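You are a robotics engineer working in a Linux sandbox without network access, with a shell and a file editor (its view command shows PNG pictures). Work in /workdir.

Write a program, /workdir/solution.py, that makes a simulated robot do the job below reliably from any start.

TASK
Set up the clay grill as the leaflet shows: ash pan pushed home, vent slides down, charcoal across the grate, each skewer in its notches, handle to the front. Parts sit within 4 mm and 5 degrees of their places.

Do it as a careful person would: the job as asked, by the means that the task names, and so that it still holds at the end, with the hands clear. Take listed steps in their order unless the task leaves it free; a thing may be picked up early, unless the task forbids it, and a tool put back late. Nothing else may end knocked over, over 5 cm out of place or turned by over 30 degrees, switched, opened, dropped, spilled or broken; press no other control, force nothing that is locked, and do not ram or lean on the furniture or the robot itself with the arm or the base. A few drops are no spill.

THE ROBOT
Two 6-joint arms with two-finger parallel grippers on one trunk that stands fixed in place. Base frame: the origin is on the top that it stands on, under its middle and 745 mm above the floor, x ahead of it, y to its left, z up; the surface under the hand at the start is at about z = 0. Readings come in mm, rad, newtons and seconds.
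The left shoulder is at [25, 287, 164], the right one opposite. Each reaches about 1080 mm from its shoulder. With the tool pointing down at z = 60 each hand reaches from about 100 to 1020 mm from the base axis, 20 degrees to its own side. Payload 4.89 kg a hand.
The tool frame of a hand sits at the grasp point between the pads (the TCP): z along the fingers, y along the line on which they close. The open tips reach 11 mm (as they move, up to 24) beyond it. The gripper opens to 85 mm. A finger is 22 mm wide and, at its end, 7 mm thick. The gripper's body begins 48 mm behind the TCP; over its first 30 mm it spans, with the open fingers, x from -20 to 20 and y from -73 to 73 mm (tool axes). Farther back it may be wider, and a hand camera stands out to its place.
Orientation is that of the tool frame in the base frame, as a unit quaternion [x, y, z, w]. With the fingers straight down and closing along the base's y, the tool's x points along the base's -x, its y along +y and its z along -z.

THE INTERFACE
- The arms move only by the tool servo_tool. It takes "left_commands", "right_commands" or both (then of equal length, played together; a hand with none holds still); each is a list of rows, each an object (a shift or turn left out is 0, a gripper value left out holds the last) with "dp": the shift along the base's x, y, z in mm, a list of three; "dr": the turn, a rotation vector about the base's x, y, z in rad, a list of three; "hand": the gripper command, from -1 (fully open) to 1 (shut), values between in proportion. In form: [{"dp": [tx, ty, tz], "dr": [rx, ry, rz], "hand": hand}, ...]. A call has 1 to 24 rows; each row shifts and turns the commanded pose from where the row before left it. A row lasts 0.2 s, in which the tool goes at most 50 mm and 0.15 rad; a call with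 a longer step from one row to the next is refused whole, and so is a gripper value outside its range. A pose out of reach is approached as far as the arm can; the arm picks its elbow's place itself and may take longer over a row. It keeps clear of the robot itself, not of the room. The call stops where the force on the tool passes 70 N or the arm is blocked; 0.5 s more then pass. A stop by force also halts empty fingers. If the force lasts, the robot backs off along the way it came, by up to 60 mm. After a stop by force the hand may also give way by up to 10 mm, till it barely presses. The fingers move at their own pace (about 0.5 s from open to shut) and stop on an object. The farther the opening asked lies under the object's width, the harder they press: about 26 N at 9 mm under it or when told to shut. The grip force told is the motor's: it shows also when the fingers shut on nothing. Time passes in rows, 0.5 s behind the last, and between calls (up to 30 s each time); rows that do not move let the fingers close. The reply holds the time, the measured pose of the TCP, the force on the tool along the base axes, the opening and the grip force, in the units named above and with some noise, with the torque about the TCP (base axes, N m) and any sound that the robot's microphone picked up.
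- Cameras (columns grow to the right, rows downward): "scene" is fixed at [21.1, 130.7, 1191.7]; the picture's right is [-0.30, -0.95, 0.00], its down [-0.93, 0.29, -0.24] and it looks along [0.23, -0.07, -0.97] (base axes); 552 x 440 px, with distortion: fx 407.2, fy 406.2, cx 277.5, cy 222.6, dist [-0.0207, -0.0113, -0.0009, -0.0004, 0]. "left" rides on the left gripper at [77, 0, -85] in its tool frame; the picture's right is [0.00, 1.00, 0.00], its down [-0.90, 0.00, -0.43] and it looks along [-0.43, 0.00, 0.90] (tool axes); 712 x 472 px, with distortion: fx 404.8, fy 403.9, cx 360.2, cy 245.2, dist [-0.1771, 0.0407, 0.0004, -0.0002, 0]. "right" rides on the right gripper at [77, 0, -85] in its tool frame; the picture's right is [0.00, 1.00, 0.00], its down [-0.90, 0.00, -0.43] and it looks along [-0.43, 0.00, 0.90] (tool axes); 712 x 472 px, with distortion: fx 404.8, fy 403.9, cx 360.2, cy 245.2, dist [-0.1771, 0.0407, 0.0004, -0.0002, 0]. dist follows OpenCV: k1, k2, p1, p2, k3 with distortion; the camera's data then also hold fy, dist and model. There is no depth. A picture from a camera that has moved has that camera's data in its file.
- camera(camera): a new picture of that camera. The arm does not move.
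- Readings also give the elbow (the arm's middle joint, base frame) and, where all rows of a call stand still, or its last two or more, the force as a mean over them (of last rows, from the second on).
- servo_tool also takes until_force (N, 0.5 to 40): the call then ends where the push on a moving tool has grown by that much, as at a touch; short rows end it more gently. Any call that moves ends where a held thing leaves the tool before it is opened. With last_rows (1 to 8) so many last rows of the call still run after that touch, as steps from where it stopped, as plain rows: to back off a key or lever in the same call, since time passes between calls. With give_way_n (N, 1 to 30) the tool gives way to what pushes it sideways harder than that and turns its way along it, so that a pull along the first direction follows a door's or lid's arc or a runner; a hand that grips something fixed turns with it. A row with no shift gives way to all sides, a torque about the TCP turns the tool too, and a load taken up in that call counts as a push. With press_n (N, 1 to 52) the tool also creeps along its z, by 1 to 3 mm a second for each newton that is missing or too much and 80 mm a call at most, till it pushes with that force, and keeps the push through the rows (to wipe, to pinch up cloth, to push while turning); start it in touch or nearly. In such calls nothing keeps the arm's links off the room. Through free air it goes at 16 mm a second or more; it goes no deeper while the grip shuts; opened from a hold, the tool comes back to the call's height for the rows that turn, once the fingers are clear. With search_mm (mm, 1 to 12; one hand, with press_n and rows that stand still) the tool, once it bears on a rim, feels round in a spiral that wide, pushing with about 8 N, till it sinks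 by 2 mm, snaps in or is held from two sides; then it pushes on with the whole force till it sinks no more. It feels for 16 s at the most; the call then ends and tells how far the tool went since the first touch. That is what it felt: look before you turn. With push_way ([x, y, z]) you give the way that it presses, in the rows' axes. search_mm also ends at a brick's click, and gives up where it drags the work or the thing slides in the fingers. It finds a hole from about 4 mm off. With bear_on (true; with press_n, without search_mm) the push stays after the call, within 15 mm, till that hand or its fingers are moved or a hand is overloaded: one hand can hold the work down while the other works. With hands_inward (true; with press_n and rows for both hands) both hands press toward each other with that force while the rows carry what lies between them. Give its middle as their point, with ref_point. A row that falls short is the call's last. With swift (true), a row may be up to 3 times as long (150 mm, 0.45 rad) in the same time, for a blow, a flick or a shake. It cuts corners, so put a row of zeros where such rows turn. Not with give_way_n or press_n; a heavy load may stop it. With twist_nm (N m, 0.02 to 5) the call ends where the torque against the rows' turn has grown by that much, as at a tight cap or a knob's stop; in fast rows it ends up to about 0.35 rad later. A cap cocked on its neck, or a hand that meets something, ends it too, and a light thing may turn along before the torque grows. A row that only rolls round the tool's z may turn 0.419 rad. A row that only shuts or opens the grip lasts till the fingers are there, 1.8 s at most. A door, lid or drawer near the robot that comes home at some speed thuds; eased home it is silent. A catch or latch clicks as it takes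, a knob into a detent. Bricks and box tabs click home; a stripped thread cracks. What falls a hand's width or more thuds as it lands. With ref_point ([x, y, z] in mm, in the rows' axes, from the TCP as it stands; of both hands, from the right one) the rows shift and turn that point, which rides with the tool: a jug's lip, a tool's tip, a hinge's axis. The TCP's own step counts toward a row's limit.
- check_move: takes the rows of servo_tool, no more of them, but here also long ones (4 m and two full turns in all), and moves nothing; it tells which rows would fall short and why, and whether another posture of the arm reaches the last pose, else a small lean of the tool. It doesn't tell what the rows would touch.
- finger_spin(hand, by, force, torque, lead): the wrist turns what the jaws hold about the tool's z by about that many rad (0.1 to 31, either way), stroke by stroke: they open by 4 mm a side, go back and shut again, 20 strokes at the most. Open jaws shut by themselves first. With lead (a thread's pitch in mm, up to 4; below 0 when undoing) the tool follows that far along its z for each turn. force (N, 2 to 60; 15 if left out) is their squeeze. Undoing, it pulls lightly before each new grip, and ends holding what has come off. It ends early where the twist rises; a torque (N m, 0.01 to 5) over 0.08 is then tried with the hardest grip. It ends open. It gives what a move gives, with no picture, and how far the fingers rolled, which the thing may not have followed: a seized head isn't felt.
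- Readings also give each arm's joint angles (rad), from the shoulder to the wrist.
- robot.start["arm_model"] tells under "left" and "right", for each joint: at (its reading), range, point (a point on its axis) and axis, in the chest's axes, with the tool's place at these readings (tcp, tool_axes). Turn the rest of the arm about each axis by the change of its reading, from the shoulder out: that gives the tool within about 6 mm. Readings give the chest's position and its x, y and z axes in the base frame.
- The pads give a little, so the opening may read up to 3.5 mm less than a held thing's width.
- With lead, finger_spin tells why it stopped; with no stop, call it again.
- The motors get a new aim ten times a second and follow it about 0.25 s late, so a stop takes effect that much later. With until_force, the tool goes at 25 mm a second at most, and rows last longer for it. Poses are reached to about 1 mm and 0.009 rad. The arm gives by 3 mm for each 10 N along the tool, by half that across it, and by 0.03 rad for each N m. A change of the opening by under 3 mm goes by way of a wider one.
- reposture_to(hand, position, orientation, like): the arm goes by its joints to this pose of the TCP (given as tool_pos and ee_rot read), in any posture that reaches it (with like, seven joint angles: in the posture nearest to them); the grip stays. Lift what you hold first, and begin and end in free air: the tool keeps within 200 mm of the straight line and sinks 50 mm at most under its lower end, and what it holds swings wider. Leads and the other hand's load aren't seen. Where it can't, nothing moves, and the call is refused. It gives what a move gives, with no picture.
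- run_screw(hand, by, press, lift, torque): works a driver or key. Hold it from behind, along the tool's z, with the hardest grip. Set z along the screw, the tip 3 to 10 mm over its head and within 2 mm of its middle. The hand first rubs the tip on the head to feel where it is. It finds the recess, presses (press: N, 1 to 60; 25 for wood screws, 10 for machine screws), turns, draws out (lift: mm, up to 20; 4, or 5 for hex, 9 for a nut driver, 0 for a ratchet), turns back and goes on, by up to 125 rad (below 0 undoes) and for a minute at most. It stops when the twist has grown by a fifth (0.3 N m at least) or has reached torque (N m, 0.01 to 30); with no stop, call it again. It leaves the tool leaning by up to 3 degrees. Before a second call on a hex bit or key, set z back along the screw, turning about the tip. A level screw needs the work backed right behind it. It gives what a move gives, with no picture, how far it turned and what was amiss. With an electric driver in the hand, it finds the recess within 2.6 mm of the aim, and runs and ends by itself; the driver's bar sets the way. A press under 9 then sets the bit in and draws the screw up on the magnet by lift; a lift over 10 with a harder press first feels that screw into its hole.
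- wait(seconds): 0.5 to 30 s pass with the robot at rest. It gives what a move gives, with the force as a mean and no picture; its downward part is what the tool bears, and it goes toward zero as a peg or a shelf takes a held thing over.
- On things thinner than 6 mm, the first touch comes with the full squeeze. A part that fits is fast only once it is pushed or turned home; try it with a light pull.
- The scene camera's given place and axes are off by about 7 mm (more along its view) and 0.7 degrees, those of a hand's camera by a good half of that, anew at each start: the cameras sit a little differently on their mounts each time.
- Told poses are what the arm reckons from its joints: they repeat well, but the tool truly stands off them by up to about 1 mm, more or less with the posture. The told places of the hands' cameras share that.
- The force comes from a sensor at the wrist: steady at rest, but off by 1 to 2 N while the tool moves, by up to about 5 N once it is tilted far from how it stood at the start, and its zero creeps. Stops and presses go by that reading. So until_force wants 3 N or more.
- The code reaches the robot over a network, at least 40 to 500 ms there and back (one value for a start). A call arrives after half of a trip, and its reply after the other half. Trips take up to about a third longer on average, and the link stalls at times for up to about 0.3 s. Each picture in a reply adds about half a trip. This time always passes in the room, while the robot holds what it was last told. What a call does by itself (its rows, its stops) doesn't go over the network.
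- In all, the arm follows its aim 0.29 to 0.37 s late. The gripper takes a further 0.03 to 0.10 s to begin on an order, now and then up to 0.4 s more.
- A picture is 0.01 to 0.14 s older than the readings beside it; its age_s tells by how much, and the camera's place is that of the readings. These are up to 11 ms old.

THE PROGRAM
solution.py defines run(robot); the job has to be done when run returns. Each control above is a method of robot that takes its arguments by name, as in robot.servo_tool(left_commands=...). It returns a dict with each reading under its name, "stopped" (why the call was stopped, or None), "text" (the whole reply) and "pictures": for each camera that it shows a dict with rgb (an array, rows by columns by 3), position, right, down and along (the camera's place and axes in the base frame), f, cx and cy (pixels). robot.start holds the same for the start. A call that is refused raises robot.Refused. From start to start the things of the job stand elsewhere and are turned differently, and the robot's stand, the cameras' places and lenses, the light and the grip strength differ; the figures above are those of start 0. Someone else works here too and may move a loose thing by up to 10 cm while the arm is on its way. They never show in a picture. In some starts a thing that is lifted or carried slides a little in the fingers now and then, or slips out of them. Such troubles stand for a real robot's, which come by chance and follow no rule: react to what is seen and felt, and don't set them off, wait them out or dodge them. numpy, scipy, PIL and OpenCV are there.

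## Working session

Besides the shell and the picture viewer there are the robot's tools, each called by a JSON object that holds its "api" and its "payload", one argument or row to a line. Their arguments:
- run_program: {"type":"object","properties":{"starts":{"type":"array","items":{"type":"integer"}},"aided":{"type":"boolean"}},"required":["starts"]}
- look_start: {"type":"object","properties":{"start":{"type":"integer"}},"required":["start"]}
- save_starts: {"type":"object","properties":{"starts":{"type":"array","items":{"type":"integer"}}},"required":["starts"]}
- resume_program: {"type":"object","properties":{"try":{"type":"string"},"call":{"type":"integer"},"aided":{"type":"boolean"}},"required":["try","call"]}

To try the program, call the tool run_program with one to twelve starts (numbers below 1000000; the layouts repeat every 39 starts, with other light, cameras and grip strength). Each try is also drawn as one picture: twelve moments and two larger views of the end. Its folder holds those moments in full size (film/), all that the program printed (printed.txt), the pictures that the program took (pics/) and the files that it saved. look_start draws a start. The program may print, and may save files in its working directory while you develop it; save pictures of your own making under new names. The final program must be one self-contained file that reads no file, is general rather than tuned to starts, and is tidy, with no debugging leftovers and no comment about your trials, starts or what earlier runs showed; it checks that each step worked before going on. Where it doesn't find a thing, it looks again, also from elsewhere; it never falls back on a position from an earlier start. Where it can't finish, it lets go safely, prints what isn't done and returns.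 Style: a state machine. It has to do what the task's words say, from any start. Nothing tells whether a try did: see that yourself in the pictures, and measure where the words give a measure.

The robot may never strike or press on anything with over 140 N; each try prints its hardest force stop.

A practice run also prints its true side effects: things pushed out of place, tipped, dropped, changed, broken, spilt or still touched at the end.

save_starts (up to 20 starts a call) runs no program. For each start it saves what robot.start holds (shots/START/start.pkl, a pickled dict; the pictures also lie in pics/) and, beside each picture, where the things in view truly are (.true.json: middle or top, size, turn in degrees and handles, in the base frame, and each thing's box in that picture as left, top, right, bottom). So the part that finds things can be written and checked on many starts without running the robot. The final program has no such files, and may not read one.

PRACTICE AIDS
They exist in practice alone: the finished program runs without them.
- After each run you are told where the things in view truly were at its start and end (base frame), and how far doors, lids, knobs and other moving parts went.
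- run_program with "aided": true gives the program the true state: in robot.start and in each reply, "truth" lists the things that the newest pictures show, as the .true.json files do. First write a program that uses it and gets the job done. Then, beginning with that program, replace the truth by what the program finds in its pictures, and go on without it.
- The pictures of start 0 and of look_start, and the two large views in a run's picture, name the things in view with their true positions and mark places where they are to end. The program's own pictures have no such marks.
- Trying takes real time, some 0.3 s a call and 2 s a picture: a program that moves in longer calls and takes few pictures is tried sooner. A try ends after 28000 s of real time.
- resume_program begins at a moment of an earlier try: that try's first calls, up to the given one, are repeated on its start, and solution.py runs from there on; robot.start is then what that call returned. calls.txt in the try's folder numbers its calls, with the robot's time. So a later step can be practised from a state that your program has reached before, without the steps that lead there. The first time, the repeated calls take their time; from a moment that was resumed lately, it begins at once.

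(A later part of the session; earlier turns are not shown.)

```bash
cd /workdir && cat dev/src/60_workshop.py dev/src/62_plan.py
```

```text
# ------------------------------------------------------------------------------- the workshop

TABLE, MAST = box(1500, 1500, (-60, -3)), box(46, 46, (0, 175)) + box(18, 18, (0, 1200))
PARKS = [np.array([swing, -0.4, 1.6, 1.2, math.pi / 2, 0]) for swing in (-0.6, -1.1, -0.1, 0.3)]


class Workshop:
    """The table with what is known to stand on it, and the two hands, of which one works at a time."""

    def __init__(self, robot):
        self.robot = robot
        self.hands = [Hand(robot, name) for name in ("left", "right")]
        self.things, self.seated = [], {}
        self.grill, self.leaflet = None, None
        self.extent = np.zeros((0, 2))
        self.unknown = box((330, 1500), 1500, (0, 280)) + box((200, 330), 1500, (0, 100))

    def other(self, hand):
        return self.hands[hand is self.hands[0]]

    def all(self, *shapes):
        return [thing for thing in self.things if thing.shape in shapes]

    def loose(self, *shapes):
        """The things of some shapes, or of all, that are neither the grill nor seated in it."""
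        return [thing for thing in (self.all(*shapes) if shapes else self.things)
                if thing is not self.grill and thing not in self.seated.values()]

    def unseat(self, thing):
        self.seated = {name: other for name, other in self.seated.items() if other is not thing}

    def remove(self, thing):
        self.unseat(thing)
        self.things.remove(thing)

    def solid(self, *without):
        """The things that stand in the room, as far as they can hide others."""
        return union(thing.solid() for thing in self.things if thing.shape is not DISH and thing not in without)

    def bed(self, *without):
        """All on which a part may come to lie."""
        return self.solid(self.leaflet, *without) + union(dish.solid() for dish in self.all(DISH))

    def room(self, *without):
        """All that a hand must not meet."""
        return TABLE + MAST + self.unknown + self.solid(*without) + union(dish.solid() for dish in self.all(DISH))

    def fence(self):
        """Bars the table to the left and right of the known things, and the room's corner behind it."""
        points = np.vstack([self.extent] + [thing.balls()[:, :2] for thing in self.things])
        self.extent = np.array([points.min(0), points.max(0)])
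        right, left = self.extent[:, 1] + (-130, 100)
        back = self.leaflet.balls()[:, 0].max() - 30
        self.unknown = (box((330, 1500), (left, 1500), (0, 280)) + box((200, 330), (left, 1500), (0, 100))
                        + box((200, 1500), (-1500, right), (0, 100))
                        + box((back, 1500), (-1500, self.grill.pose[1, 3] - 420), (0, 1500)))

    def base(self, goal):
        """The frame in which a goal is given: the table's, the grill's, or that of the part which bears it."""
        if not goal.name:
            return np.eye(4)
        pose, yaw = self.seated.get(goal.on, self.grill).pose, yaw_of(self.grill.pose)
        return standing(*pose[:2, 3], yaw + wrapped(2 * (yaw_of(pose) - yaw)) / 2)

    def in_slot(self, thing):
        return thing.shape is PAN and self.grill.solid().gap(thing.balls()) < -4

    def follow_grill(self, views, spread, cover=Solid(), far=0):
        """Fits the grill anew by its rim or the frame on it, and with it all that is seated in it.

        It is sought as far as given from its old place. Returns the support of the fit.
        """
        crown = self.seated.get("rim frame", self.grill)
        copy = Placed(crown.shape, crown.pose)
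        ticks = range(-far, far + 1, 35)
        starts = [shift(x, y) @ crown.pose for x in ticks for y in ticks if far]
        fit = refit(views, copy, self.solid(crown) + cover, spread_of(spread, spread / 2), spread_of(10, 7), starts)
        if fit.share > 0.7:
            change = copy.pose @ inverse(crown.pose)
            for thing in (self.grill, *self.seated.values()):
                thing.pose = change @ thing.pose
        return fit

    def ground(self, pose):
        """The height of what lies under a place: the dish's floor or the table."""
        point = np.array([[*pose[:2, 3], 2.0]])
        return 5.0 * any(dish.solid().distance(point)[0] < 0 for dish in self.all(DISH))

    def space(self, hand, other_joints=None):
        other = self.other(hand)
        other_balls = other.balls(other.joints if other_joints is None else other_joints)
        load = hand.load.balls() if hand.load else None
        return Space(hand.arm, self.room(), other_balls, [min(hand.gap, FULL_GAP)], load)

    def travel(self, hand, pose):
        """Takes a hand to a pose past the other arm as it stands. Returns whether there was a way."""
        space = self.space(hand)
        legs = space.route(hand.aim, pose) if space.clearance(pose) >= 1 else None
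        for leg in legs or ():
            hand.move(leg)
        return legs is not None

    def parks(self, hand, poses=()):
        """The joint angles at which a hand can wait while the other is at some poses, the best first."""
        for joints in PARKS:
            if Space(self.other(hand).arm, Solid(), hand.balls(joints), [FULL_GAP]).least(poses, 2) >= 2:
                yield joints

    def park(self, hand, joints):
        return hand.is_at(joints) or self.travel(hand, hand.arm.tool(joints))

    def retire(self, hand):
        return any(self.park(hand, joints) for joints in PARKS[:2])

    def reach(self, hand, pose, then=()):
        """Takes a hand to a pose, with the other arm clear of it and of the poses to follow.

        Returns whether there was a way.
        """
        other = self.other(hand)
        for joints in sorted(self.parks(other, [pose, *then]), key=other.is_at, reverse=True):
            if self.space(hand, joints).clearance(pose) < 1:
                continue
            parked = self.park(other, joints) or self.retire(hand) and self.park(other, joints)
            if parked and self.travel(hand, pose):
                return True
        return False

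    def look(self, hand):
        picture = self.robot.camera(camera=hand.name)["pictures"][hand.name]
        arms = union(each.arm.solid(each.joints) for each in self.hands) + MAST
        return View(picture, hand.pose[:3, 3], hand.mount, hand.gap, arms)

    def look_from(self, hand, poses):
        """A view from the first of some tool poses that a hand can reach, as a list of one or none."""
        for pose in poses:
            if self.space(hand, PARKS[1]).clearance(pose) > MARGIN and self.reach(hand, pose):
                return [self.look(hand)]
        return []

    def look_down(self, hand, x, y, height):
        """A view of the table from above a spot or, near the arm's column, from a little farther out."""
        spot = np.array([x, y, 0.0])
        out = unit(spot - hand.arm.base * (1, 1, 0))
        return self.look_from(hand, [station(spot + height * Z + far * out, spot, heading)
                                     for heading in (0, 0.8, -0.8) for far in (0, 50, 100, 150)])

    def look_at(self, hand, target, offset):
        """A view of a target from an offset, with the hand turned as little as may be."""
        now = math.atan2(-hand.aim[1, 0], -hand.aim[0, 0])
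        headings = sorted(np.arange(8) * math.pi / 4, key=lambda way: abs(wrapped(way - now)))
        return self.look_from(hand, [station(target + scale * np.asarray(offset), target, heading)
                                     for scale in (1, 1.3) for heading in headings])

    def look_near(self, target, offsets):
        """Such views by whichever hand can take them, the one that is nearer first."""
        views = []
        for offset in offsets:
            first, second = sorted(self.hands, key=lambda hand: math.dist(hand.pose[:3, 3], target))
            views += self.look_at(first, target, offset) or self.look_at(second, target, offset)
        return views


# ------------------------------------------------------------------------------ grips and goals

Grip = namedtuple("Grip", "tool width opening cost")
Goal = namedtuple("Goal", "name shape place entries seen_from push short on", defaults=(None, 5.0, 3.5, None))
Plan = namedtuple("Plan", "cost thing hand grip goal poses")
STANDOFF, LIFT = 70.0, 22.0


def grips_at(shape, tip, yaw, pitches, width, best=0, cost=0.0, roll=0, spare=(22, 10)):
    """Grips whose lowest finger corner is at a point; the pitch turns them about the closing line.

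    With yaw 0 they close along y, the camera on the side of -x, and a pitch above 0 leans the
    hand toward +x. A grip costs more the less the camera sees of the part in it.
    """
    grips = []
    for pitch, extra in itertools.product(pitches, spare):
        lean, opening = pitch * DEG, min(width + extra, FULL_GAP)
        corner = 4 + 7 * (math.cos(lean) + abs(math.sin(lean)))
        tool = (shift(*tip) @ turn(Z, yaw * DEG) @ turn(X, roll * DEG) @ shift(z=corner) @ turn(Y, lean)
                @ DOWN @ shift(z=11 - tip_reach(width)))
        if shape.solid.gap(moved_balls(tool, hand_balls(opening))) > 1.5:
            price = cost + abs(pitch - best) / 10 + 2 * (extra != spare[0])
            grips += [Grip(spin @ tool, width, opening, price) for spin in shape.turns]
    return grips


def slide_grips():
    """Grips on the tab, by which the slide can go in, and on the plate, by which it can be set elsewhere."""
    grips = []
    for z, cost in ((8, 0), (19, 2)):
        grips += grips_at(SLIDE, (7, 0, z), 0, (-15, -8, 0, 10, 20, 25, 30, 35), 10, 25, cost, spare=(18, 10))
        grips += grips_at(SLIDE, (7, 0, z), 180, (-30, -20, -10, 0, 8, 15), 10, -15, cost + 3, spare=(18, 10))
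    for y, yaw in itertools.product((-18, 18), (-90, 90)):
        grips += grips_at(SLIDE, (-13.5, y, 22), yaw, (-20, 0, 20), 3, cost=6, spare=(14,))
    return grips


def skewer_grips(shape):
    """Grips on the stick alone, for the food is soft: best deep on the handle, else where it is free."""
    grips = []
    for (y, far), (z, shallow) in itertools.product(((-80, 0), (-93, 2), (-56, 3), (57, 4)), ((-8, 0), (-4.5, 4))):
        yaw, cost = math.copysign(90, y), far + shallow
        grips += grips_at(shape, (0, y, z), yaw, (0, 10, 20, 30), 4, best=20, cost=cost, spare=(18, 11))
        grips += grips_at(shape, (0, y, z), yaw, (-30, -15), 4, cost=cost + 3, spare=(14,))
        grips += grips_at(shape, (0, y, z), -yaw, (-15, 0, 15), 4, cost=cost + 4, spare=(14,))
    return grips


GRIPS = {
    PAN: grips_at(PAN, (0, -62, 3), -90, (-10, 0, 10, 18, 22, 26, 30, 35, 40), 7.6, best=30)
    + grips_at(PAN, (0, -62, 3), 90, (-30, -22, -15, -8, 0, 10), 7.6, best=-20, cost=3),
    SLIDE: slide_grips(),
    GRATE: grips_at(GRATE, (0, 0, 8), 90, (-50, -40, -30, -20, -10, 0, 10, 20, 30, 40, 50), 70, spare=(15,)),
    LOG: grips_at(LOG, (0, 0, -5.5), 90, (-20, -10, 0, 10, 20, 30), 41)
    + grips_at(LOG, (0, 0, -13), 90, (-45, -30, -15, 0, 15, 30, 45), 41)
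    + [grip for roll in (-30, 30)
       for grip in grips_at(LOG, (0, 0, -1), 90, (-20, 0, 20), 35.6, cost=3, roll=roll, spare=(10,))],
    FRAME: [grip for side in (-1, 1)
            for grip in grips_at(FRAME, (-24 * side, -60.5, 3.5), 90 - 90 * side, (0,), 22)],
    BAR: [grip for x, cost in ((-22, 0), (22, 1), (-44, 3), (44, 4))
          for grip in grips_at(BAR, (x, 0, 2.5), 0, (-20, 0, 12, 24, 34), 12, 5, cost, spare=(18, 10))],
    **{shape: skewer_grips(shape) for shape in SKEWERS},
}


# The shut fingers beside the leaflet's left or right edge, half way up.
PUSH_GAP = 10.0
PUSHES = {side: grips_at(LEAFLET, (side * (223.5 + PUSH_GAP), -1, 125), 90, (-15, 0, -30), 0, spare=(0,))
          for side in (-1, 1)}


def from_above(height):
    return [[shift(z=height), shift()]]


def slide_goal(name, side):
    entries = [[shift(8 * side, 0, 54), shift(z=46), shift()]]
    return Goal(name, SLIDE, standing(140.5 * side, 0, (1 - side) * math.pi / 2, 30), entries, (120 * side, 0, 200))


def pan_entry(side):
    """The slot is hardly wider than the pan: one corner goes in first and rests on its wall, then the other."""
    corner = (72, -8, 5), (72, 7, 5), (77, 7, 5), (77, 8, 0)
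    return [*(standing(side * x, depth - 67.5, side * yaw * DEG, 5) @ shift(-75 * side, -47.3)
              for x, depth, yaw in corner), shift(0, -95, 5), shift(0, -25, 2), shift(z=1.5)]


# The leaflet's steps in order. Places are in the grill's frame: x to the right from its front, y back.
GOALS = [
    Goal("ash pan", PAN, shift(0, -24.7, 26), [pan_entry(-1), pan_entry(1)], (0, -120, 200), push=6),
    slide_goal("right vent slide", 1),
    slide_goal("left vent slide", -1),
    Goal("grate", GRATE, shift(z=58), from_above(74), (60, 25, 220)),
    *(Goal(name + " log", LOG, shift(x, 0, 81.8), from_above(70), (-x or 70, 0, 200), short=7)
      for name, x in (("left", -66), ("right", 66), ("middle", 0))),
    Goal("rim frame", FRAME, shift(z=103), from_above(30), (70, 90, 220), short=10.3),
    *(Goal(name + " bar", BAR, shift(0, y, 119), from_above(28), (0, -2 * y, 200), short=5.5, on="rim frame")
      for name, y in (("back", 55), ("front", -55))),
    *(Goal(shape.name, shape, shift(x, 0, 130), from_above(30), (-1.6 * x or 100, 0, 190), push=3.5, short=5)
      for shape, x in zip(SKEWERS, (-66, 0, 66))),
]

# Where nothing loose may stand while a part goes in, in the grill's frame.
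LANES = {PAN: box(92, (-250, -68), (22, 130)), SLIDE: doubled(box((125, 178), 40, (24, 130)))}


def entry_poses(goal, base):
    """The part's poses from the first point of its entry to its place."""
    return [base @ step @ goal.place for step in goal.entries[0]]


def fits(gap, grip):
    """Whether the fingers' gap is that of a grip on its thing."""
    return max(grip.width - 3.5, 1) < gap < grip.width + 2


def release_gap(grip):
    return min(grip.width + 5, FULL_GAP)


def backed(tool, distance=STANDOFF):
    return tool @ shift(z=-distance)


def lifted(tool, load, solid):
    """The tool pose straight above another at which its load has come clear of everything."""
    for rise in np.arange(LIFT, 120, 10):
        pose = shift(z=rise) @ tool
        if solid.gap(moved_balls(pose, load)) > 8:
            return pose
    return shift(z=LIFT) @ tool


def pick_room(arm, solid, thing, grip):
    """The free room of a grip on a thing, and the tool poses that belong to it."""
    tool = thing.pose @ grip.tool
    poses = [tool, backed(tool, 15), backed(tool, 40), shift(z=LIFT) @ tool, backed(tool)]
    room = Space(arm, solid, None, (grip.width, grip.opening)).least(poses[:4])
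    if room > 0:
        room = min(room, Space(arm, solid + thing.solid(), None, (FULL_GAP,)).clearance(poses[4]))
    return room, poses


def place_room(arm, solid, loose, grip, goal, base):
    """The free room for a grip on the way into a goal; the part itself only minds loose things."""
    parts = entry_poses(goal, base)
    parts[-1] = shift(z=goal.short - 1 if goal.name and goal.short > 5 else 0) @ parts[-1]
    way = stepwise(parts, 35)[::-1]
    poses = [part @ grip.tool for part in way] + [backed(parts[-1] @ grip.tool)]
    room = Space(arm, solid, None, (grip.width, release_gap(grip))).least(poses, -3.0)
    return min(room, *(loose.gap(moved_balls(part, goal.shape.balls)) for part in way)), poses


def crowding(room):
    """The cost of having little room."""
    return 12 / (1 + room)


class Planner:
    """Chooses the part, the hand and the grip for a goal, or a move that makes it possible."""

    def __init__(self, shop):
        self.shop = shop
        self.failures = Counter()

    def shun(self, plan):
        """Makes a grip that has failed dearer."""
        self.failures[plan.hand, id(plan.grip)] += 1

    def grips(self, shape):
        """Each hand with each grip on a shape, and what that costs in itself."""
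        return [(grip.cost + 3 * self.failures[hand, id(grip)], hand, grip)
                for hand, grip in itertools.product(self.shop.hands, GRIPS[shape])]

    def bother(self, hand, poses):
        """The cost of keeping the other arm clear while a hand goes through some poses; None where it can't be."""
        joints = next(self.shop.parks(self.shop.other(hand), [poses[0], *poses[-2:]]), None)
        return None if joints is None else 4 * (joints[0] > PARKS[0][0])

    def takes(self, thing, grips, *without):
        """Those of some grips by which a thing can be taken where it stands, with their poses."""
        solid = self.shop.room(thing, *without)
        for cost, hand, grip in grips:
            room, poses = pick_room(hand.arm, solid, thing, grip)
            if room > 1.5 and (bother := self.bother(hand, poses)) is not None:
                blind = solid.crossed(moved(poses[2], CAMERA_MOUNT[:3, 3]), poses[0][None, :3, 3])[0]
                yield cost + crowding(room) + bother + 3 * blind, hand, grip, poses

    def puts(self, thing, hand, grip, goal, *without):
        """The ways in which a grip can bring a thing to a goal: cost, turned goal and poses."""
        shop = self.shop
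        solid, base = shop.room(thing, *without), shop.base(goal)
        loose = MAST + union(other.solid() for other in shop.loose() if other not in (thing, *without))
        for spin, entry in itertools.product(thing.shape.turns, goal.entries):
            turned = goal._replace(place=goal.place @ spin, entries=[entry])
            room, poses = place_room(hand.arm, solid, loose, grip, turned, base)
            if room > 0.5 and (bother := self.bother(hand, poses)) is not None:
                yield crowding(room) + bother, turned, poses

    def plans(self, thing, takes, goal):
        for cost, hand, grip, first in takes:
            for more, turned, second in self.puts(thing, hand, grip, goal):
                swing = np.abs(hand.arm.solve(first[0]) - hand.arm.solve(second[0])).max()
                yield Plan(cost + more + swing / 4, thing, hand, grip, turned, first)

    def cheapest(self, plans):
        """The cheapest plan for which there is a way to carry the thing."""
        for plan in sorted(plans, key=lambda plan: plan.cost)[:12]:
            tool, solid = plan.thing.pose @ plan.grip.tool, self.shop.room(plan.thing)
            load = moved_balls(inverse(plan.grip.tool), plan.thing.shape.balls)
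            hover = entry_poses(plan.goal, self.shop.base(plan.goal))[0] @ plan.grip.tool
            space = Space(plan.hand.arm, solid, None, [plan.grip.width], load)
            if self.shop.in_slot(plan.thing) or space.route(lifted(tool, load, solid), hover):
                return plan
        return None

    def direct(self, things, goal):
        return self.cheapest(plan for thing in things
                             for plan in self.plans(thing, self.takes(thing, self.grips(thing.shape)), goal))

    def spots(self, thing, near):
        """Goals on free places of the table, the nearest first."""
        shop, shape = self.shop, thing.shape
        lanes = union(lane for part, lane in LANES.items() if part is not shape and shop.loose(part))
        taken = (shop.solid(thing) + union(dish.solid() for dish in shop.all(DISH)) + MAST + shop.unknown
                 + lanes.at(shop.grill.pose))
        (x0, y0), (x1, y1) = (200, shop.extent[0, 1]), shop.extent[1] - (60, 0)
        points = itertools.product(np.arange(x0, x1, 40), np.arange(y0, y1, 40))
        for x, y in sorted(points, key=lambda point: math.dist(point, near[:2])):
            for yaw in np.arange(0, 360 // len(shape.turns), 30) * DEG:
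                pose = standing(x, y, yaw, shape.height)
                balls = moved_balls(pose, shape.balls)
                inside = ((balls[:, :2] > (x0, y0)) & (balls[:, :2] < (x1, y1))).all()
                if inside and taken.gap(balls) > 20:
                    yield Goal(None, shape, pose, from_above(25), short=10)

    def detour(self, thing, takes, goal=None):
        """A plan that sets a thing down where it is out of the way, or from where it can go to a goal."""
        takes = sorted(takes, key=lambda take: take[0])
        seating = sorted((cost + more, hand.name, id(grip), hand, grip)
                         for cost, hand, grip in (self.grips(thing.shape) if goal else ())
                         for more, *_ in self.puts(thing, hand, grip, goal))
        seating = [(cost, hand, grip) for cost, _, _, hand, grip in seating]
        if not takes or goal and not seating:
            return None
        found = []
        for spot in self.spots(thing, thing.pose[:3, 3]):
            later = next(self.takes(Placed(thing.shape, spot.place), seating or self.grips(thing.shape), thing), None)
            plan = later and next(self.plans(thing, takes, spot), None)
            if plan:
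                found.append(plan._replace(cost=plan.cost + later[0]))
            if len(found) == 25:
                break
        return self.cheapest(found)

    def blockers(self, thing, goal):
        """The loose things without which a thing could be taken and brought to its goal."""
        shop, grips = self.shop, self.grips(thing.shape)
        others = [other for other in shop.loose() if other is not thing and other.shape in GRIPS]
        places = thing.pose[:3, 3], entry_poses(goal, shop.grill.pose)[0][:3, 3]
        others.sort(key=lambda other: min(math.dist(other.pose[:3, 3], place) for place in places))

        def works(without):
            return any(self.takes(thing, grips, *without)) and any(
                any(self.puts(thing, hand, grip, goal, *without)) for _, hand, grip in grips)

        if not works(others):
            return []
        for other in others[::-1]:
            if works([each for each in others if each is not other]):
                others.remove(other)
        return others

    def push_needed(self):
        """The side from which the leaflet has to be pushed to leave the ash pan's lane, and how far."""
        grill, leaflet = self.shop.grill, self.shop.leaflet
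        side = math.copysign(1, moved(inverse(leaflet.pose), grill.pose[:3, 3])[0])
        lane = LANES[PAN].at(inverse(leaflet.pose) @ grill.pose)
        return side, next((far for far in range(0, 60, 3)
                           if lane.gap(moved_balls(shift(-side * far), LEAFLET.balls)) > 0), 60)

    def next_move(self, goal):
        """The plan that brings a goal nearer: straight in, by way of a new grip, or after clearing the way."""
        things = self.shop.loose(goal.shape)
        places = [(self.shop.grill.pose @ each.place)[:2, 3] for each in GOALS if each.shape is goal.shape]
        things = [thing for thing in things
                  if any(math.dist(thing.pose[:2, 3], place) < 70 for place in places)] or things
        plan = self.direct(things, goal)
        for thing in things:
            plan = plan or self.detour(thing, self.takes(thing, self.grips(thing.shape)), goal)
        for thing in things:
            for other in () if plan else self.blockers(thing, goal):
                plan = plan or self.detour(other, self.takes(other, self.grips(other.shape)))
        return plan

    def set_down(self, plan):
        """A plan that brings the thing in the hand to a free place on the table."""
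        hand, thing = plan.hand, plan.thing
        grip = plan.grip._replace(tool=inverse(hand.load.pose))
        for spot in self.spots(thing, hand.pose[:3, 3]):
            for _, goal, poses in self.puts(thing, hand, grip, spot):
                if self.shop.space(hand, PARKS[1]).route(hand.aim, poses[-2]):
                    return plan._replace(goal=goal)
        return None
```

```bash
cd /workdir && cat dev/src/70_job.py
```

```text
# -------------------------------------------------------------------------- the state machine

PARTS = Counter([FRAME, PAN, GRATE, LOG, LOG, LOG, BAR, BAR, DISH, *SKEWERS, SLIDE, SLIDE])
WHOLE_TABLE = (0, 820), (-880, 680)
SURVEY = [(520, 30), (230, 30), (230, 330), (520, 330)], [(520, -570), (230, -570), (230, -270), (520, -270)]
ALL_ROUND = (0, 0, 420), (-100, 0, 320), (50, 87, 320), (50, -87, 320)
HELD_FAST = np.array([0.8, 0.5, 0.2, 0.15 * DEG, 0.25 * DEG, 0.4 * DEG])
HELD_SLID = np.array([3.5, 0.8, 3.5, 0.4 * DEG, 4.5 * DEG, 1.0 * DEG])
SLIPS = [turn(Y, tip * DEG) @ shift(z=sink) for tip in (0, -9, 9, -20, 20) for sink in (0, 7)]
JOLTS = [shift(x, y, z) for x, y in ((0, 0), (8, 0), (-8, 0), (0, 8), (0, -8)) for z in (0, 9)]
PROBES = (0, 0), (0, 0), (1.3, 0), (-1.3, 0), (0, 1.3), (0, -1.3)
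LONGEST_PUSH = 42.0
PATIENCE = 30


def around(point, reach):
    return (point[0] - reach, point[0] + reach), (point[1] - reach, point[1] + reach)


class Job:
    """Each state is a method that does one thing, checks it and returns the next state."""

    def __init__(self, robot):
        self.robot = robot
        self.shop = Workshop(robot)
        self.planner = Planner(self.shop)
        self.views, self.leads, self.lookouts = [], [], []
        self.plan, self.tries, self.setbacks, self.pushed = None, 0, 0, 0.0
        self.rejected, self.doubts = Counter(), []
        self.surveyed = self.reviewed = False

    def run(self):
        state = self.survey
        while state:
            try:
                state = state()
            except (Setback, self.robot.Refused) as trouble:
                print("Setback:", trouble)
                self.setbacks += 1
                if self.setbacks > PATIENCE + 3:
                    break
                state = self.recover
        undone = [goal.name for goal in GOALS if goal.name not in self.shop.seated or goal.name in self.doubts]
        print("Not done: " + ", ".join(undone) if undone else "The grill is set up.")

    # ---- getting to know the table

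    def survey(self):
        """Pictures the whole table from above."""
        shop = self.shop
        self.views = [view for hand, spots in zip(shop.hands, SURVEY) for spot in spots
                      for view in shop.look_down(hand, *spot, 480)]
        return self.find_grill

    def views_of(self, hand):
        return [view for view in self.views if view.mount is hand.mount]

    def find_grill(self):
        """Finds the two tall things, so that the hands can come lower."""
        shop = self.shop
        for hand in shop.hands:
            calibrate_by_pads(self.views_of(hand))
        shop.things = []
        area = WHOLE_TABLE
        for shape in (GRILL, LEAFLET):
            found = likely_places(self.views, shape, area, shop.solid(), 1)
            if not found:
                raise Setback(f"the {shape.name} is not to be seen")
            shop.things.append(Placed(shape, found[0][1]))
            x, y = found[0][1][:2, 3]
            area = (x - 150, x + 450), (y - 550, y + 600)
        shop.grill, shop.leaflet = shop.things
        shop.fence()
        return self.calibrate

    def calibrate(self):
        """Learns how each camera sits on its hand, from close views of the grill's rim."""
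        shop, views = self.shop, list(self.views)
        for hand in shop.hands[::-1]:
            top, close = shop.grill.pose[:3, 3] + 115 * Z, []
            for heading, height in ((-1.3, 240), (0, 190), (1.3, 240)):
                way = np.array([math.cos(heading), math.sin(heading), 0])
                poses = [station(top - 40 * way + (height + more) * Z, top + 45 * way, heading) for more in (0, 60)]
                close += shop.look_from(hand, poses)
            if calibrate_by_grill(self.views_of(hand) + close, shop.grill) < 0.7:
                raise Setback("the grill is not where it was seen")
            views += close
        locate(views, shop.leaflet, shop.grill.solid(), spread_of(3, 1))
        return self.find_front

    def find_front(self):
        """Tells the grill's front from its back by the seal over the slot."""
        shop, grill = self.shop, self.shop.grill
        if grill.pose[0, 1] < 0:
            grill.pose = grill.pose @ turn(Z, math.pi)
        front = front_shown(self.views, grill.pose)
        for far in (130, 190):
            if front is None:
                views = shop.look_near(moved(grill.pose, SEAL), [260 * Z - far * grill.pose[:3, 1]])
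                front = front_shown(views, grill.pose)
        if front is None:
            raise Setback("the grill's near side is not to be seen")
        if not front:
            grill.pose = grill.pose @ turn(Z, math.pi)
        return self.find_parts

    def missing(self):
        return PARTS - Counter(thing.shape for thing in self.shop.things)

    def search(self, views, area):
        """Adds those of the missing parts to what is known that some views show standing in an area."""
        shop, middle = self.shop, self.shop.grill.pose[1, 3]
        area = np.clip(area, [[0], [middle - 640]], [[850], [middle + 600]])
        for shape, count in self.missing().items() if views else ():
            shop.things += find_standing(views, shape, area, shop.solid(), count, shop.ground)

    def plan_sweep(self):
        """Lists the spots from above which the cameras see all of the table, ever more closely."""
        middle = self.shop.grill.pose[1, 3]
        self.lookouts = [(hand, x, middle + hand.arm.side * far, height)
                         for height in (480, 400, 330) for hand in self.shop.hands
                         for far in np.arange(0.3 * height, 560, 0.6 * height)
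                         for x in np.arange(220, 700, 0.55 * height)]

    def find_parts(self):
        """Looks for the parts in the survey's views, together and one by one."""
        self.search(self.views, around(self.shop.grill.pose[:2, 3], 700))
        for view in self.views:
            self.search([view], around(view.eye(), 300))
        self.surveyed = True
        self.plan_sweep()
        return self.take_stock

    def take_stock(self):
        """Where a part is missing, looks first where it was lost and then all over the table."""
        self.leads = [lead for lead in self.leads if lead.shape in self.missing()]
        if self.leads:
            return self.inspect
        if self.lookouts and set(self.missing()) - {DISH}:
            return self.sweep
        self.shop.fence()
        return self.choose

    def sweep(self):
        for view in self.shop.look_down(*self.lookouts.pop(0)):
            self.search([view], around(view.eye(), 300))
        return self.take_stock

    def lose(self, thing):
        if thing in self.shop.things:
            self.shop.remove(thing)
        self.leads.append(thing)
        self.plan_sweep()

    def inspect(self):
        """Looks from all round at the place where a part was lost, and at what it may have struck."""
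        shop, lead = self.shop, self.leads.pop()
        spot = lead.pose[:3, 3] * (1, 1, 0)
        views, area = shop.look_near(spot, ALL_ROUND), around(spot, 220)
        shop.follow_grill(views, 2)
        self.search(views, area)
        for shape in self.missing() if views else ():
            shop.things += self.hunt(views, shape, area, lead)
        self.recheck(views, spot)
        return self.take_stock

    def hunt(self, views, shape, area, lead):
        """A part that has come to lie on others or is stuck on its way in, as a list of one or none."""
        shop = self.shop
        solid, bed = shop.solid(), shop.bed()
        seeds = [pose for level in (0, 64, 118) for _, pose in likely_places(views, shape, area, solid, 3, level, 0.3)]
        starts = [(settled(shape, seed, bed), bed) for seed in seeds + [lead.pose]]
        for goal in GOALS:
            if goal.shape is shape and goal.name not in shop.seated:
                entry = entry_poses(goal, shop.base(goal))
                starts += [(pose, shop.bed(shop.grill, *shop.all(FRAME))) for pose in stepwise(entry, 10)]
        found = []
        for start, obstacle in starts:
            thing = Placed(shape, start)
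            fit = locate(views, thing, solid, spread_of(4, 5, 2.5, 2.5))
            if fit.share > SURE and thing.sunk(obstacle + TABLE) < 3:
                found.append((fit.balance(), thing))
        return [max(found, key=lambda pair: pair[0])[1]] if found else []

    def recheck(self, views, spot):
        """Measures the parts near a spot anew; a seated one counts as loose where it is clearly seen out of place."""
        shop = self.shop
        for thing in shop.loose(*GRIPS):
            if thing.solid().distance(spot[None])[0] < 150:
                self.measure(views, thing, shop.solid(thing), 2.5)
        for goal in GOALS:
            thing = shop.seated.get(goal.name)
            if thing and goal.name not in self.doubts:
                copy = Placed(thing.shape, thing.pose)
                share, seen = self.gauge(views, copy, shop.solid(thing))
                if seen > 40 and share > 0.8 and self.flaw(copy, goal, 1.3):
                    print("Moved:", self.flaw(copy, goal))
                    thing.pose = copy.pose
                    shop.unseat(thing)
                elif seen > 100 and share < 0.45:
                    self.lose(thing)

    # ---- putting one part in its place

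    def choose(self):
        """Plans the next move toward the leaflet's first open step."""
        shop = self.shop
        goal = next((goal for goal in GOALS if goal.name not in shop.seated), None)
        if goal is None:
            return self.finish if self.reviewed else self.review
        if goal.shape is PAN and self.pushed < LONGEST_PUSH and self.planner.push_needed()[1]:
            return self.make_room
        place = (shop.base(goal) @ goal.place)[:3, 3]
        almost = [thing for thing in shop.loose(goal.shape) if math.dist(thing.pose[:3, 3], place) < 12]
        if almost and not self.flaw(almost[0], goal):
            shop.seated[goal.name] = almost[0]
            return self.choose
        self.plan = None if almost and self.rejected[goal.name] > 3 else self.planner.next_move(goal)
        self.tries, self.reviewed = 0, False
        if self.plan:
            return self.approach
        if almost:
            shop.seated[goal.name] = almost[0]
            self.doubts.append(goal.name)
            return self.choose
        print(f"There is no way to bring the {goal.name} to its place." if shop.loose(goal.shape)
              else f"The {goal.name} is not to be seen.")
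        return self.finish

    def make_room(self):
        """Pushes the leaflet a little to the side, where it stands in the ash pan's way."""
        shop, leaflet = self.shop, self.shop.leaflet
        side, far = self.planner.push_needed()
        far = min(far + 4, LONGEST_PUSH - self.pushed)
        self.pushed += far
        hands = sorted(shop.hands, key=lambda hand: math.dist(hand.arm.base, leaflet.pose[:3, 3]))
        for hand, push in itertools.product(hands, PUSHES[side]):
            start, end = (leaflet.pose @ shift(-side * way) @ push.tool for way in (0, PUSH_GAP + far))
            if Space(hand.arm, shop.room(leaflet), None, [0]).least([start, end]) < 5:
                continue
            if shop.reach(hand, shift(z=80) @ start, [start, end]):
                hand.set_gap(0)
                hand.move([start], step=15, until_force=5)
                hand.follow([end], step=3, until_force=8)
                edge = moved(leaflet.pose, (side * 210, 0, 130))
                leaflet.pose = leaflet.pose @ shift(-side * max(0, apart(start, hand.pose)[0] - PUSH_GAP))
                hand.move([start, shift(z=80) @ start], step=15)
                hand.set_gap(FULL_GAP)
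                views = shop.look_near(edge, [leaflet.pose[:3, :3] @ (0, far, 300) for far in (-60, -200)])
                locate(views, leaflet, shop.solid(leaflet), spread_of(3, 2))
                break
        return self.choose

    def measure(self, views, thing, solid, sideways):
        """Fits a loose thing anew. Where the newest view doesn't bear it out, it is lost."""
        tilted = thing.pose[2, 2] < 0.9999
        locate(views, thing, solid, spread_of(sideways, sideways * (40 / thing.shape.radius + 0.12), 0.3 + tilted, tilted))
        share, seen = support(views[-1:], thing, solid)
        if seen > 20 and share < 0.55:
            self.lose(thing)
        return thing in self.shop.things

    def approach(self):
        """Brings the hand before the thing and measures it anew, from afar and from close by."""
        shop, (_, thing, hand, grip, _, poses) = self.shop, self.plan
        hand.set_gap(FULL_GAP)
        if not any(shop.reach(hand, backed(thing.pose @ grip.tool, distance), poses)
                   for distance in (STANDOFF + 0.7 * thing.shape.radius, STANDOFF)):
            raise Setback(f"there is no way to the {thing.shape.name}")
        views = [shop.look(hand)]
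        if self.measure(views, thing, shop.solid(thing), 2.5):
            hand.set_gap(grip.opening)
            hand.move([backed(thing.pose @ grip.tool, 34)])
            if self.measure(views + [shop.look(hand)], thing, shop.solid(thing), 1.25):
                return self.grip
        raise Setback(f"the {thing.shape.name} is not where it was seen")

    def grip(self):
        """Takes hold of the thing and lifts it clear."""
        shop, (_, thing, hand, grip, *_) = self.shop, self.plan
        tool = thing.pose @ grip.tool
        if hand.follow([backed(tool, 28), tool], step=5, until_force=7) and apart(hand.pose, tool)[0] > 3:
            raise Setback(f"the fingers have met something before the {thing.shape.name}")
        hand.set_gap(0)
        if not fits(hand.gap, grip):
            self.lose(thing)
            raise Setback(f"the fingers read {hand.gap} mm on the {thing.shape.name}")
        hand.load = Placed(thing.shape, inverse(hand.aim) @ thing.pose, held=True)
        shop.remove(thing)
        if shop.in_slot(thing):
            self.withdraw()
        else:
            hand.move([lifted(hand.aim, hand.load.balls(), shop.room())], step=10)
        return self.carry

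    def entry(self):
        """The tool poses that take the held part along its entry."""
        hand, goal = self.plan.hand, self.plan.goal
        return [pose @ inverse(hand.load.pose) for pose in entry_poses(goal, self.shop.base(goal))]

    def withdraw(self):
        """Takes the held part back along its entry, from where it has got to."""
        hand, entry = self.plan.hand, self.entry()
        way = stepwise(entry, 6)[:-1]
        passed = np.argmin([apart(pose, hand.pose)[0] for pose in way])
        hand.move(way[:max(passed, 1)][::-1], step=12)

    def carry(self):
        if not self.shop.reach(self.plan.hand, self.entry()[0], self.entry()):
            raise Setback(f"there is no way to carry the {self.plan.goal.shape.name}")
        return self.align if self.plan.goal.name else self.seat

    def align(self):
        """Measures the part in the hand and the grill under it, until the part stands true before its entry."""
        shop, (_, thing, hand, grip, goal, _) = self.shop, self.plan
        for _ in range(3):
            views, believed = [shop.look(hand)], hand.load.pose
            starts = [slip @ believed for slip in SLIPS]
            if not fits(hand.gap, grip) or refit(views, hand.load, shop.solid(), HELD_FAST, HELD_SLID, starts).share < 0.6:
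                hand.load.pose = believed
                raise Setback(f"the {thing.shape.name} is no longer held as it was taken")
            shop.follow_grill(views, 0.6, hand.load.solid().at(hand.pose))
            held = grip._replace(tool=inverse(hand.load.pose))
            if place_room(hand.arm, shop.room(), MAST, held, goal, shop.base(goal))[0] < -3:
                raise Setback(f"the {thing.shape.name} has slid too far in the fingers")
            distance, angle = apart(hand.aim, self.entry()[0])
            hand.move(self.entry()[:1], step=8, spin=0.05)
            if distance < 2.5 and angle < 2 * DEG:
                break
        return self.seat

    def seat(self):
        """Moves the part along its entry until it meets something, which should be its place.

        The move ends sooner where the fingers' knuckles would shove the grill.
        """
        shop, (_, thing, hand, grip, goal, _) = self.shop, self.plan
        probe = shift(*shop.base(goal)[:3, :2] @ PROBES[self.tries])
        *way, home = [probe @ pose for pose in self.entry()]
        inward = unit(home[:3, 3] - way[-1][:3, 3])
        near, beyond = (shift(*depth * inward) @ home for depth in (-goal.short - 6, 3.5))
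        end = next((pose for pose in straight(beyond, near, 0.5)
                    if shop.grill.solid().gap(moved_balls(pose, bulk_of(hand_balls(grip.width)))) > 1.2), near)
        if not hand.follow([*way, near], step=4, until_force=goal.push):
            hand.follow([end], step=1.5, until_force=goal.push)
        if not hand.holds():
            raise Setback(f"the {thing.shape.name} has left the fingers")
        short = (home[:3, 3] - hand.pose[:3, 3]) @ inward
        if short < goal.short or not goal.name:
            return self.release
        self.tries += 1
        self.withdraw()
        if self.tries == len(PROBES):
            raise Setback(f"the {thing.shape.name} stays {short:.0f} mm short of its place")
        return self.align

    def release(self):
        """Lets go of the part and draws the hand back."""
        shop, (_, thing, hand, grip, goal, _) = self.shop, self.plan
        thing.pose = shop.base(goal) @ goal.place
        hand.load = None
        shop.things.append(thing)
        hand.set_gap(release_gap(grip))
        hand.move([backed(hand.aim, 25)], step=8)
        hand.move([backed(hand.aim, STANDOFF - 25)])
        hand.set_gap(FULL_GAP)
        return self.verify if goal.name else self.sight_grill

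    def verify(self):
        """Looks from two sides whether the part sits in its place; else it counts as loose again."""
        shop, (_, thing, hand, _, goal, _) = self.shop, self.plan
        views = [shop.look(hand)]
        views += shop.look_at(hand, thing.pose[:3, 3], shop.grill.pose[:3, :3] @ goal.seen_from)
        grill = shop.follow_grill(views, 3)
        thing.pose = shop.base(goal) @ goal.place
        if grill.seen > 60 and grill.share < 0.5 or self.gauge(views, thing, shop.solid(thing)).share < 0.6:
            self.lose(thing)
            raise Setback(f"the {goal.name} is not seen in its place")
        if self.flaw(thing, goal):
            self.rejected[goal.name] += 1
            raise Setback(self.flaw(thing, goal))
        shop.seated[goal.name] = thing
        return self.choose

    def gauge(self, views, thing, solid):
        """Fits a part that should sit where it is believed to, but may stand proud or askew."""
        starts = [jolt @ thing.pose for jolt in JOLTS]
        return refit(views, thing, solid, spread_of(1.2, 1, 0.3, 0.2), spread_of(3, 3, 3, 2), starts)

    def flaw(self, thing, goal, lenience=1.0):
        """How far a part is off its place, in words; None where it sits well."""
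        place = self.shop.base(goal) @ goal.place
        step, spin = min((difference(place, thing.pose @ spin) for spin in thing.shape.turns),
                         key=lambda pair: np.linalg.norm(pair[1]))
        angle = np.linalg.norm(spin) / DEG
        if max(math.hypot(*step[:2]) / 3.2, abs(step[2]) / 3.5, angle / 4) > lenience:
            return f"the {goal.name} lies {np.linalg.norm(step):.0f} mm and {angle:.0f} degrees off its place"
        return None

    def review(self):
        """Looks over the finished grill once more."""
        shop = self.shop
        spot = shop.grill.pose[:3, 3] + 60 * Z
        views = shop.look_near(spot, ALL_ROUND[1:])
        shop.follow_grill(views, 2)
        self.recheck(views, spot)
        self.reviewed = True
        return self.take_stock

    # ---- after a setback

    def recover(self):
        """Sets down what a hand still holds, or frees the hand and looks again."""
        shop = self.shop
        reply = self.robot.wait(seconds=1)
        for hand in shop.hands:
            hand.read(reply)
            hand.aim = hand.pose
        if self.plan:
            self.planner.shun(self.plan)
            hand = self.plan.hand
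            if hand.load and hand.holds():
                plan = self.planner.set_down(self.plan) if self.setbacks < PATIENCE else None
                self.plan, self.tries = plan or self.plan, 0
                return self.carry if plan else self.let_go
        return self.free_hand

    def let_go(self):
        """Lowers what a hand holds until it rests on something."""
        hand = self.plan.hand
        lowest = moved(hand.pose @ hand.load.pose, hand.load.shape.balls[:, :3])[:, 2].min()
        hand.follow([shift(z=-lowest - 3) @ hand.aim], step=4, until_force=4)
        return self.free_hand

    def free_hand(self):
        """Opens the working hand and draws it back from the things."""
        if self.plan:
            (_, thing, hand, grip, *_), self.plan = self.plan, None
            if hand.load:
                thing.pose, hand.load = hand.pose @ hand.load.pose, None
                self.lose(thing)
            if hand.gap < release_gap(grip):
                hand.set_gap(release_gap(grip))
            if self.shop.space(hand).clearance(backed(hand.aim)) > self.shop.space(hand).clearance(hand.aim):
                hand.follow([backed(hand.aim)], step=15)
            hand.set_gap(FULL_GAP)
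        if self.setbacks >= PATIENCE:
            return self.finish
        return self.sight_grill if self.surveyed else self.survey

    def sight_grill(self):
        """Makes sure of the grill's place, for it may have been shifted."""
        shop = self.shop
        views = shop.look_near(shop.grill.pose[:3, 3], [(0, 0, 420)])
        shop.follow_grill(views, 3, far=105)
        return self.take_stock

    def finish(self):
        """Takes both hands out of the way."""
        for hand in self.shop.hands:
            self.shop.retire(hand)
        return None


def run(robot):
    Job(robot).run()
```

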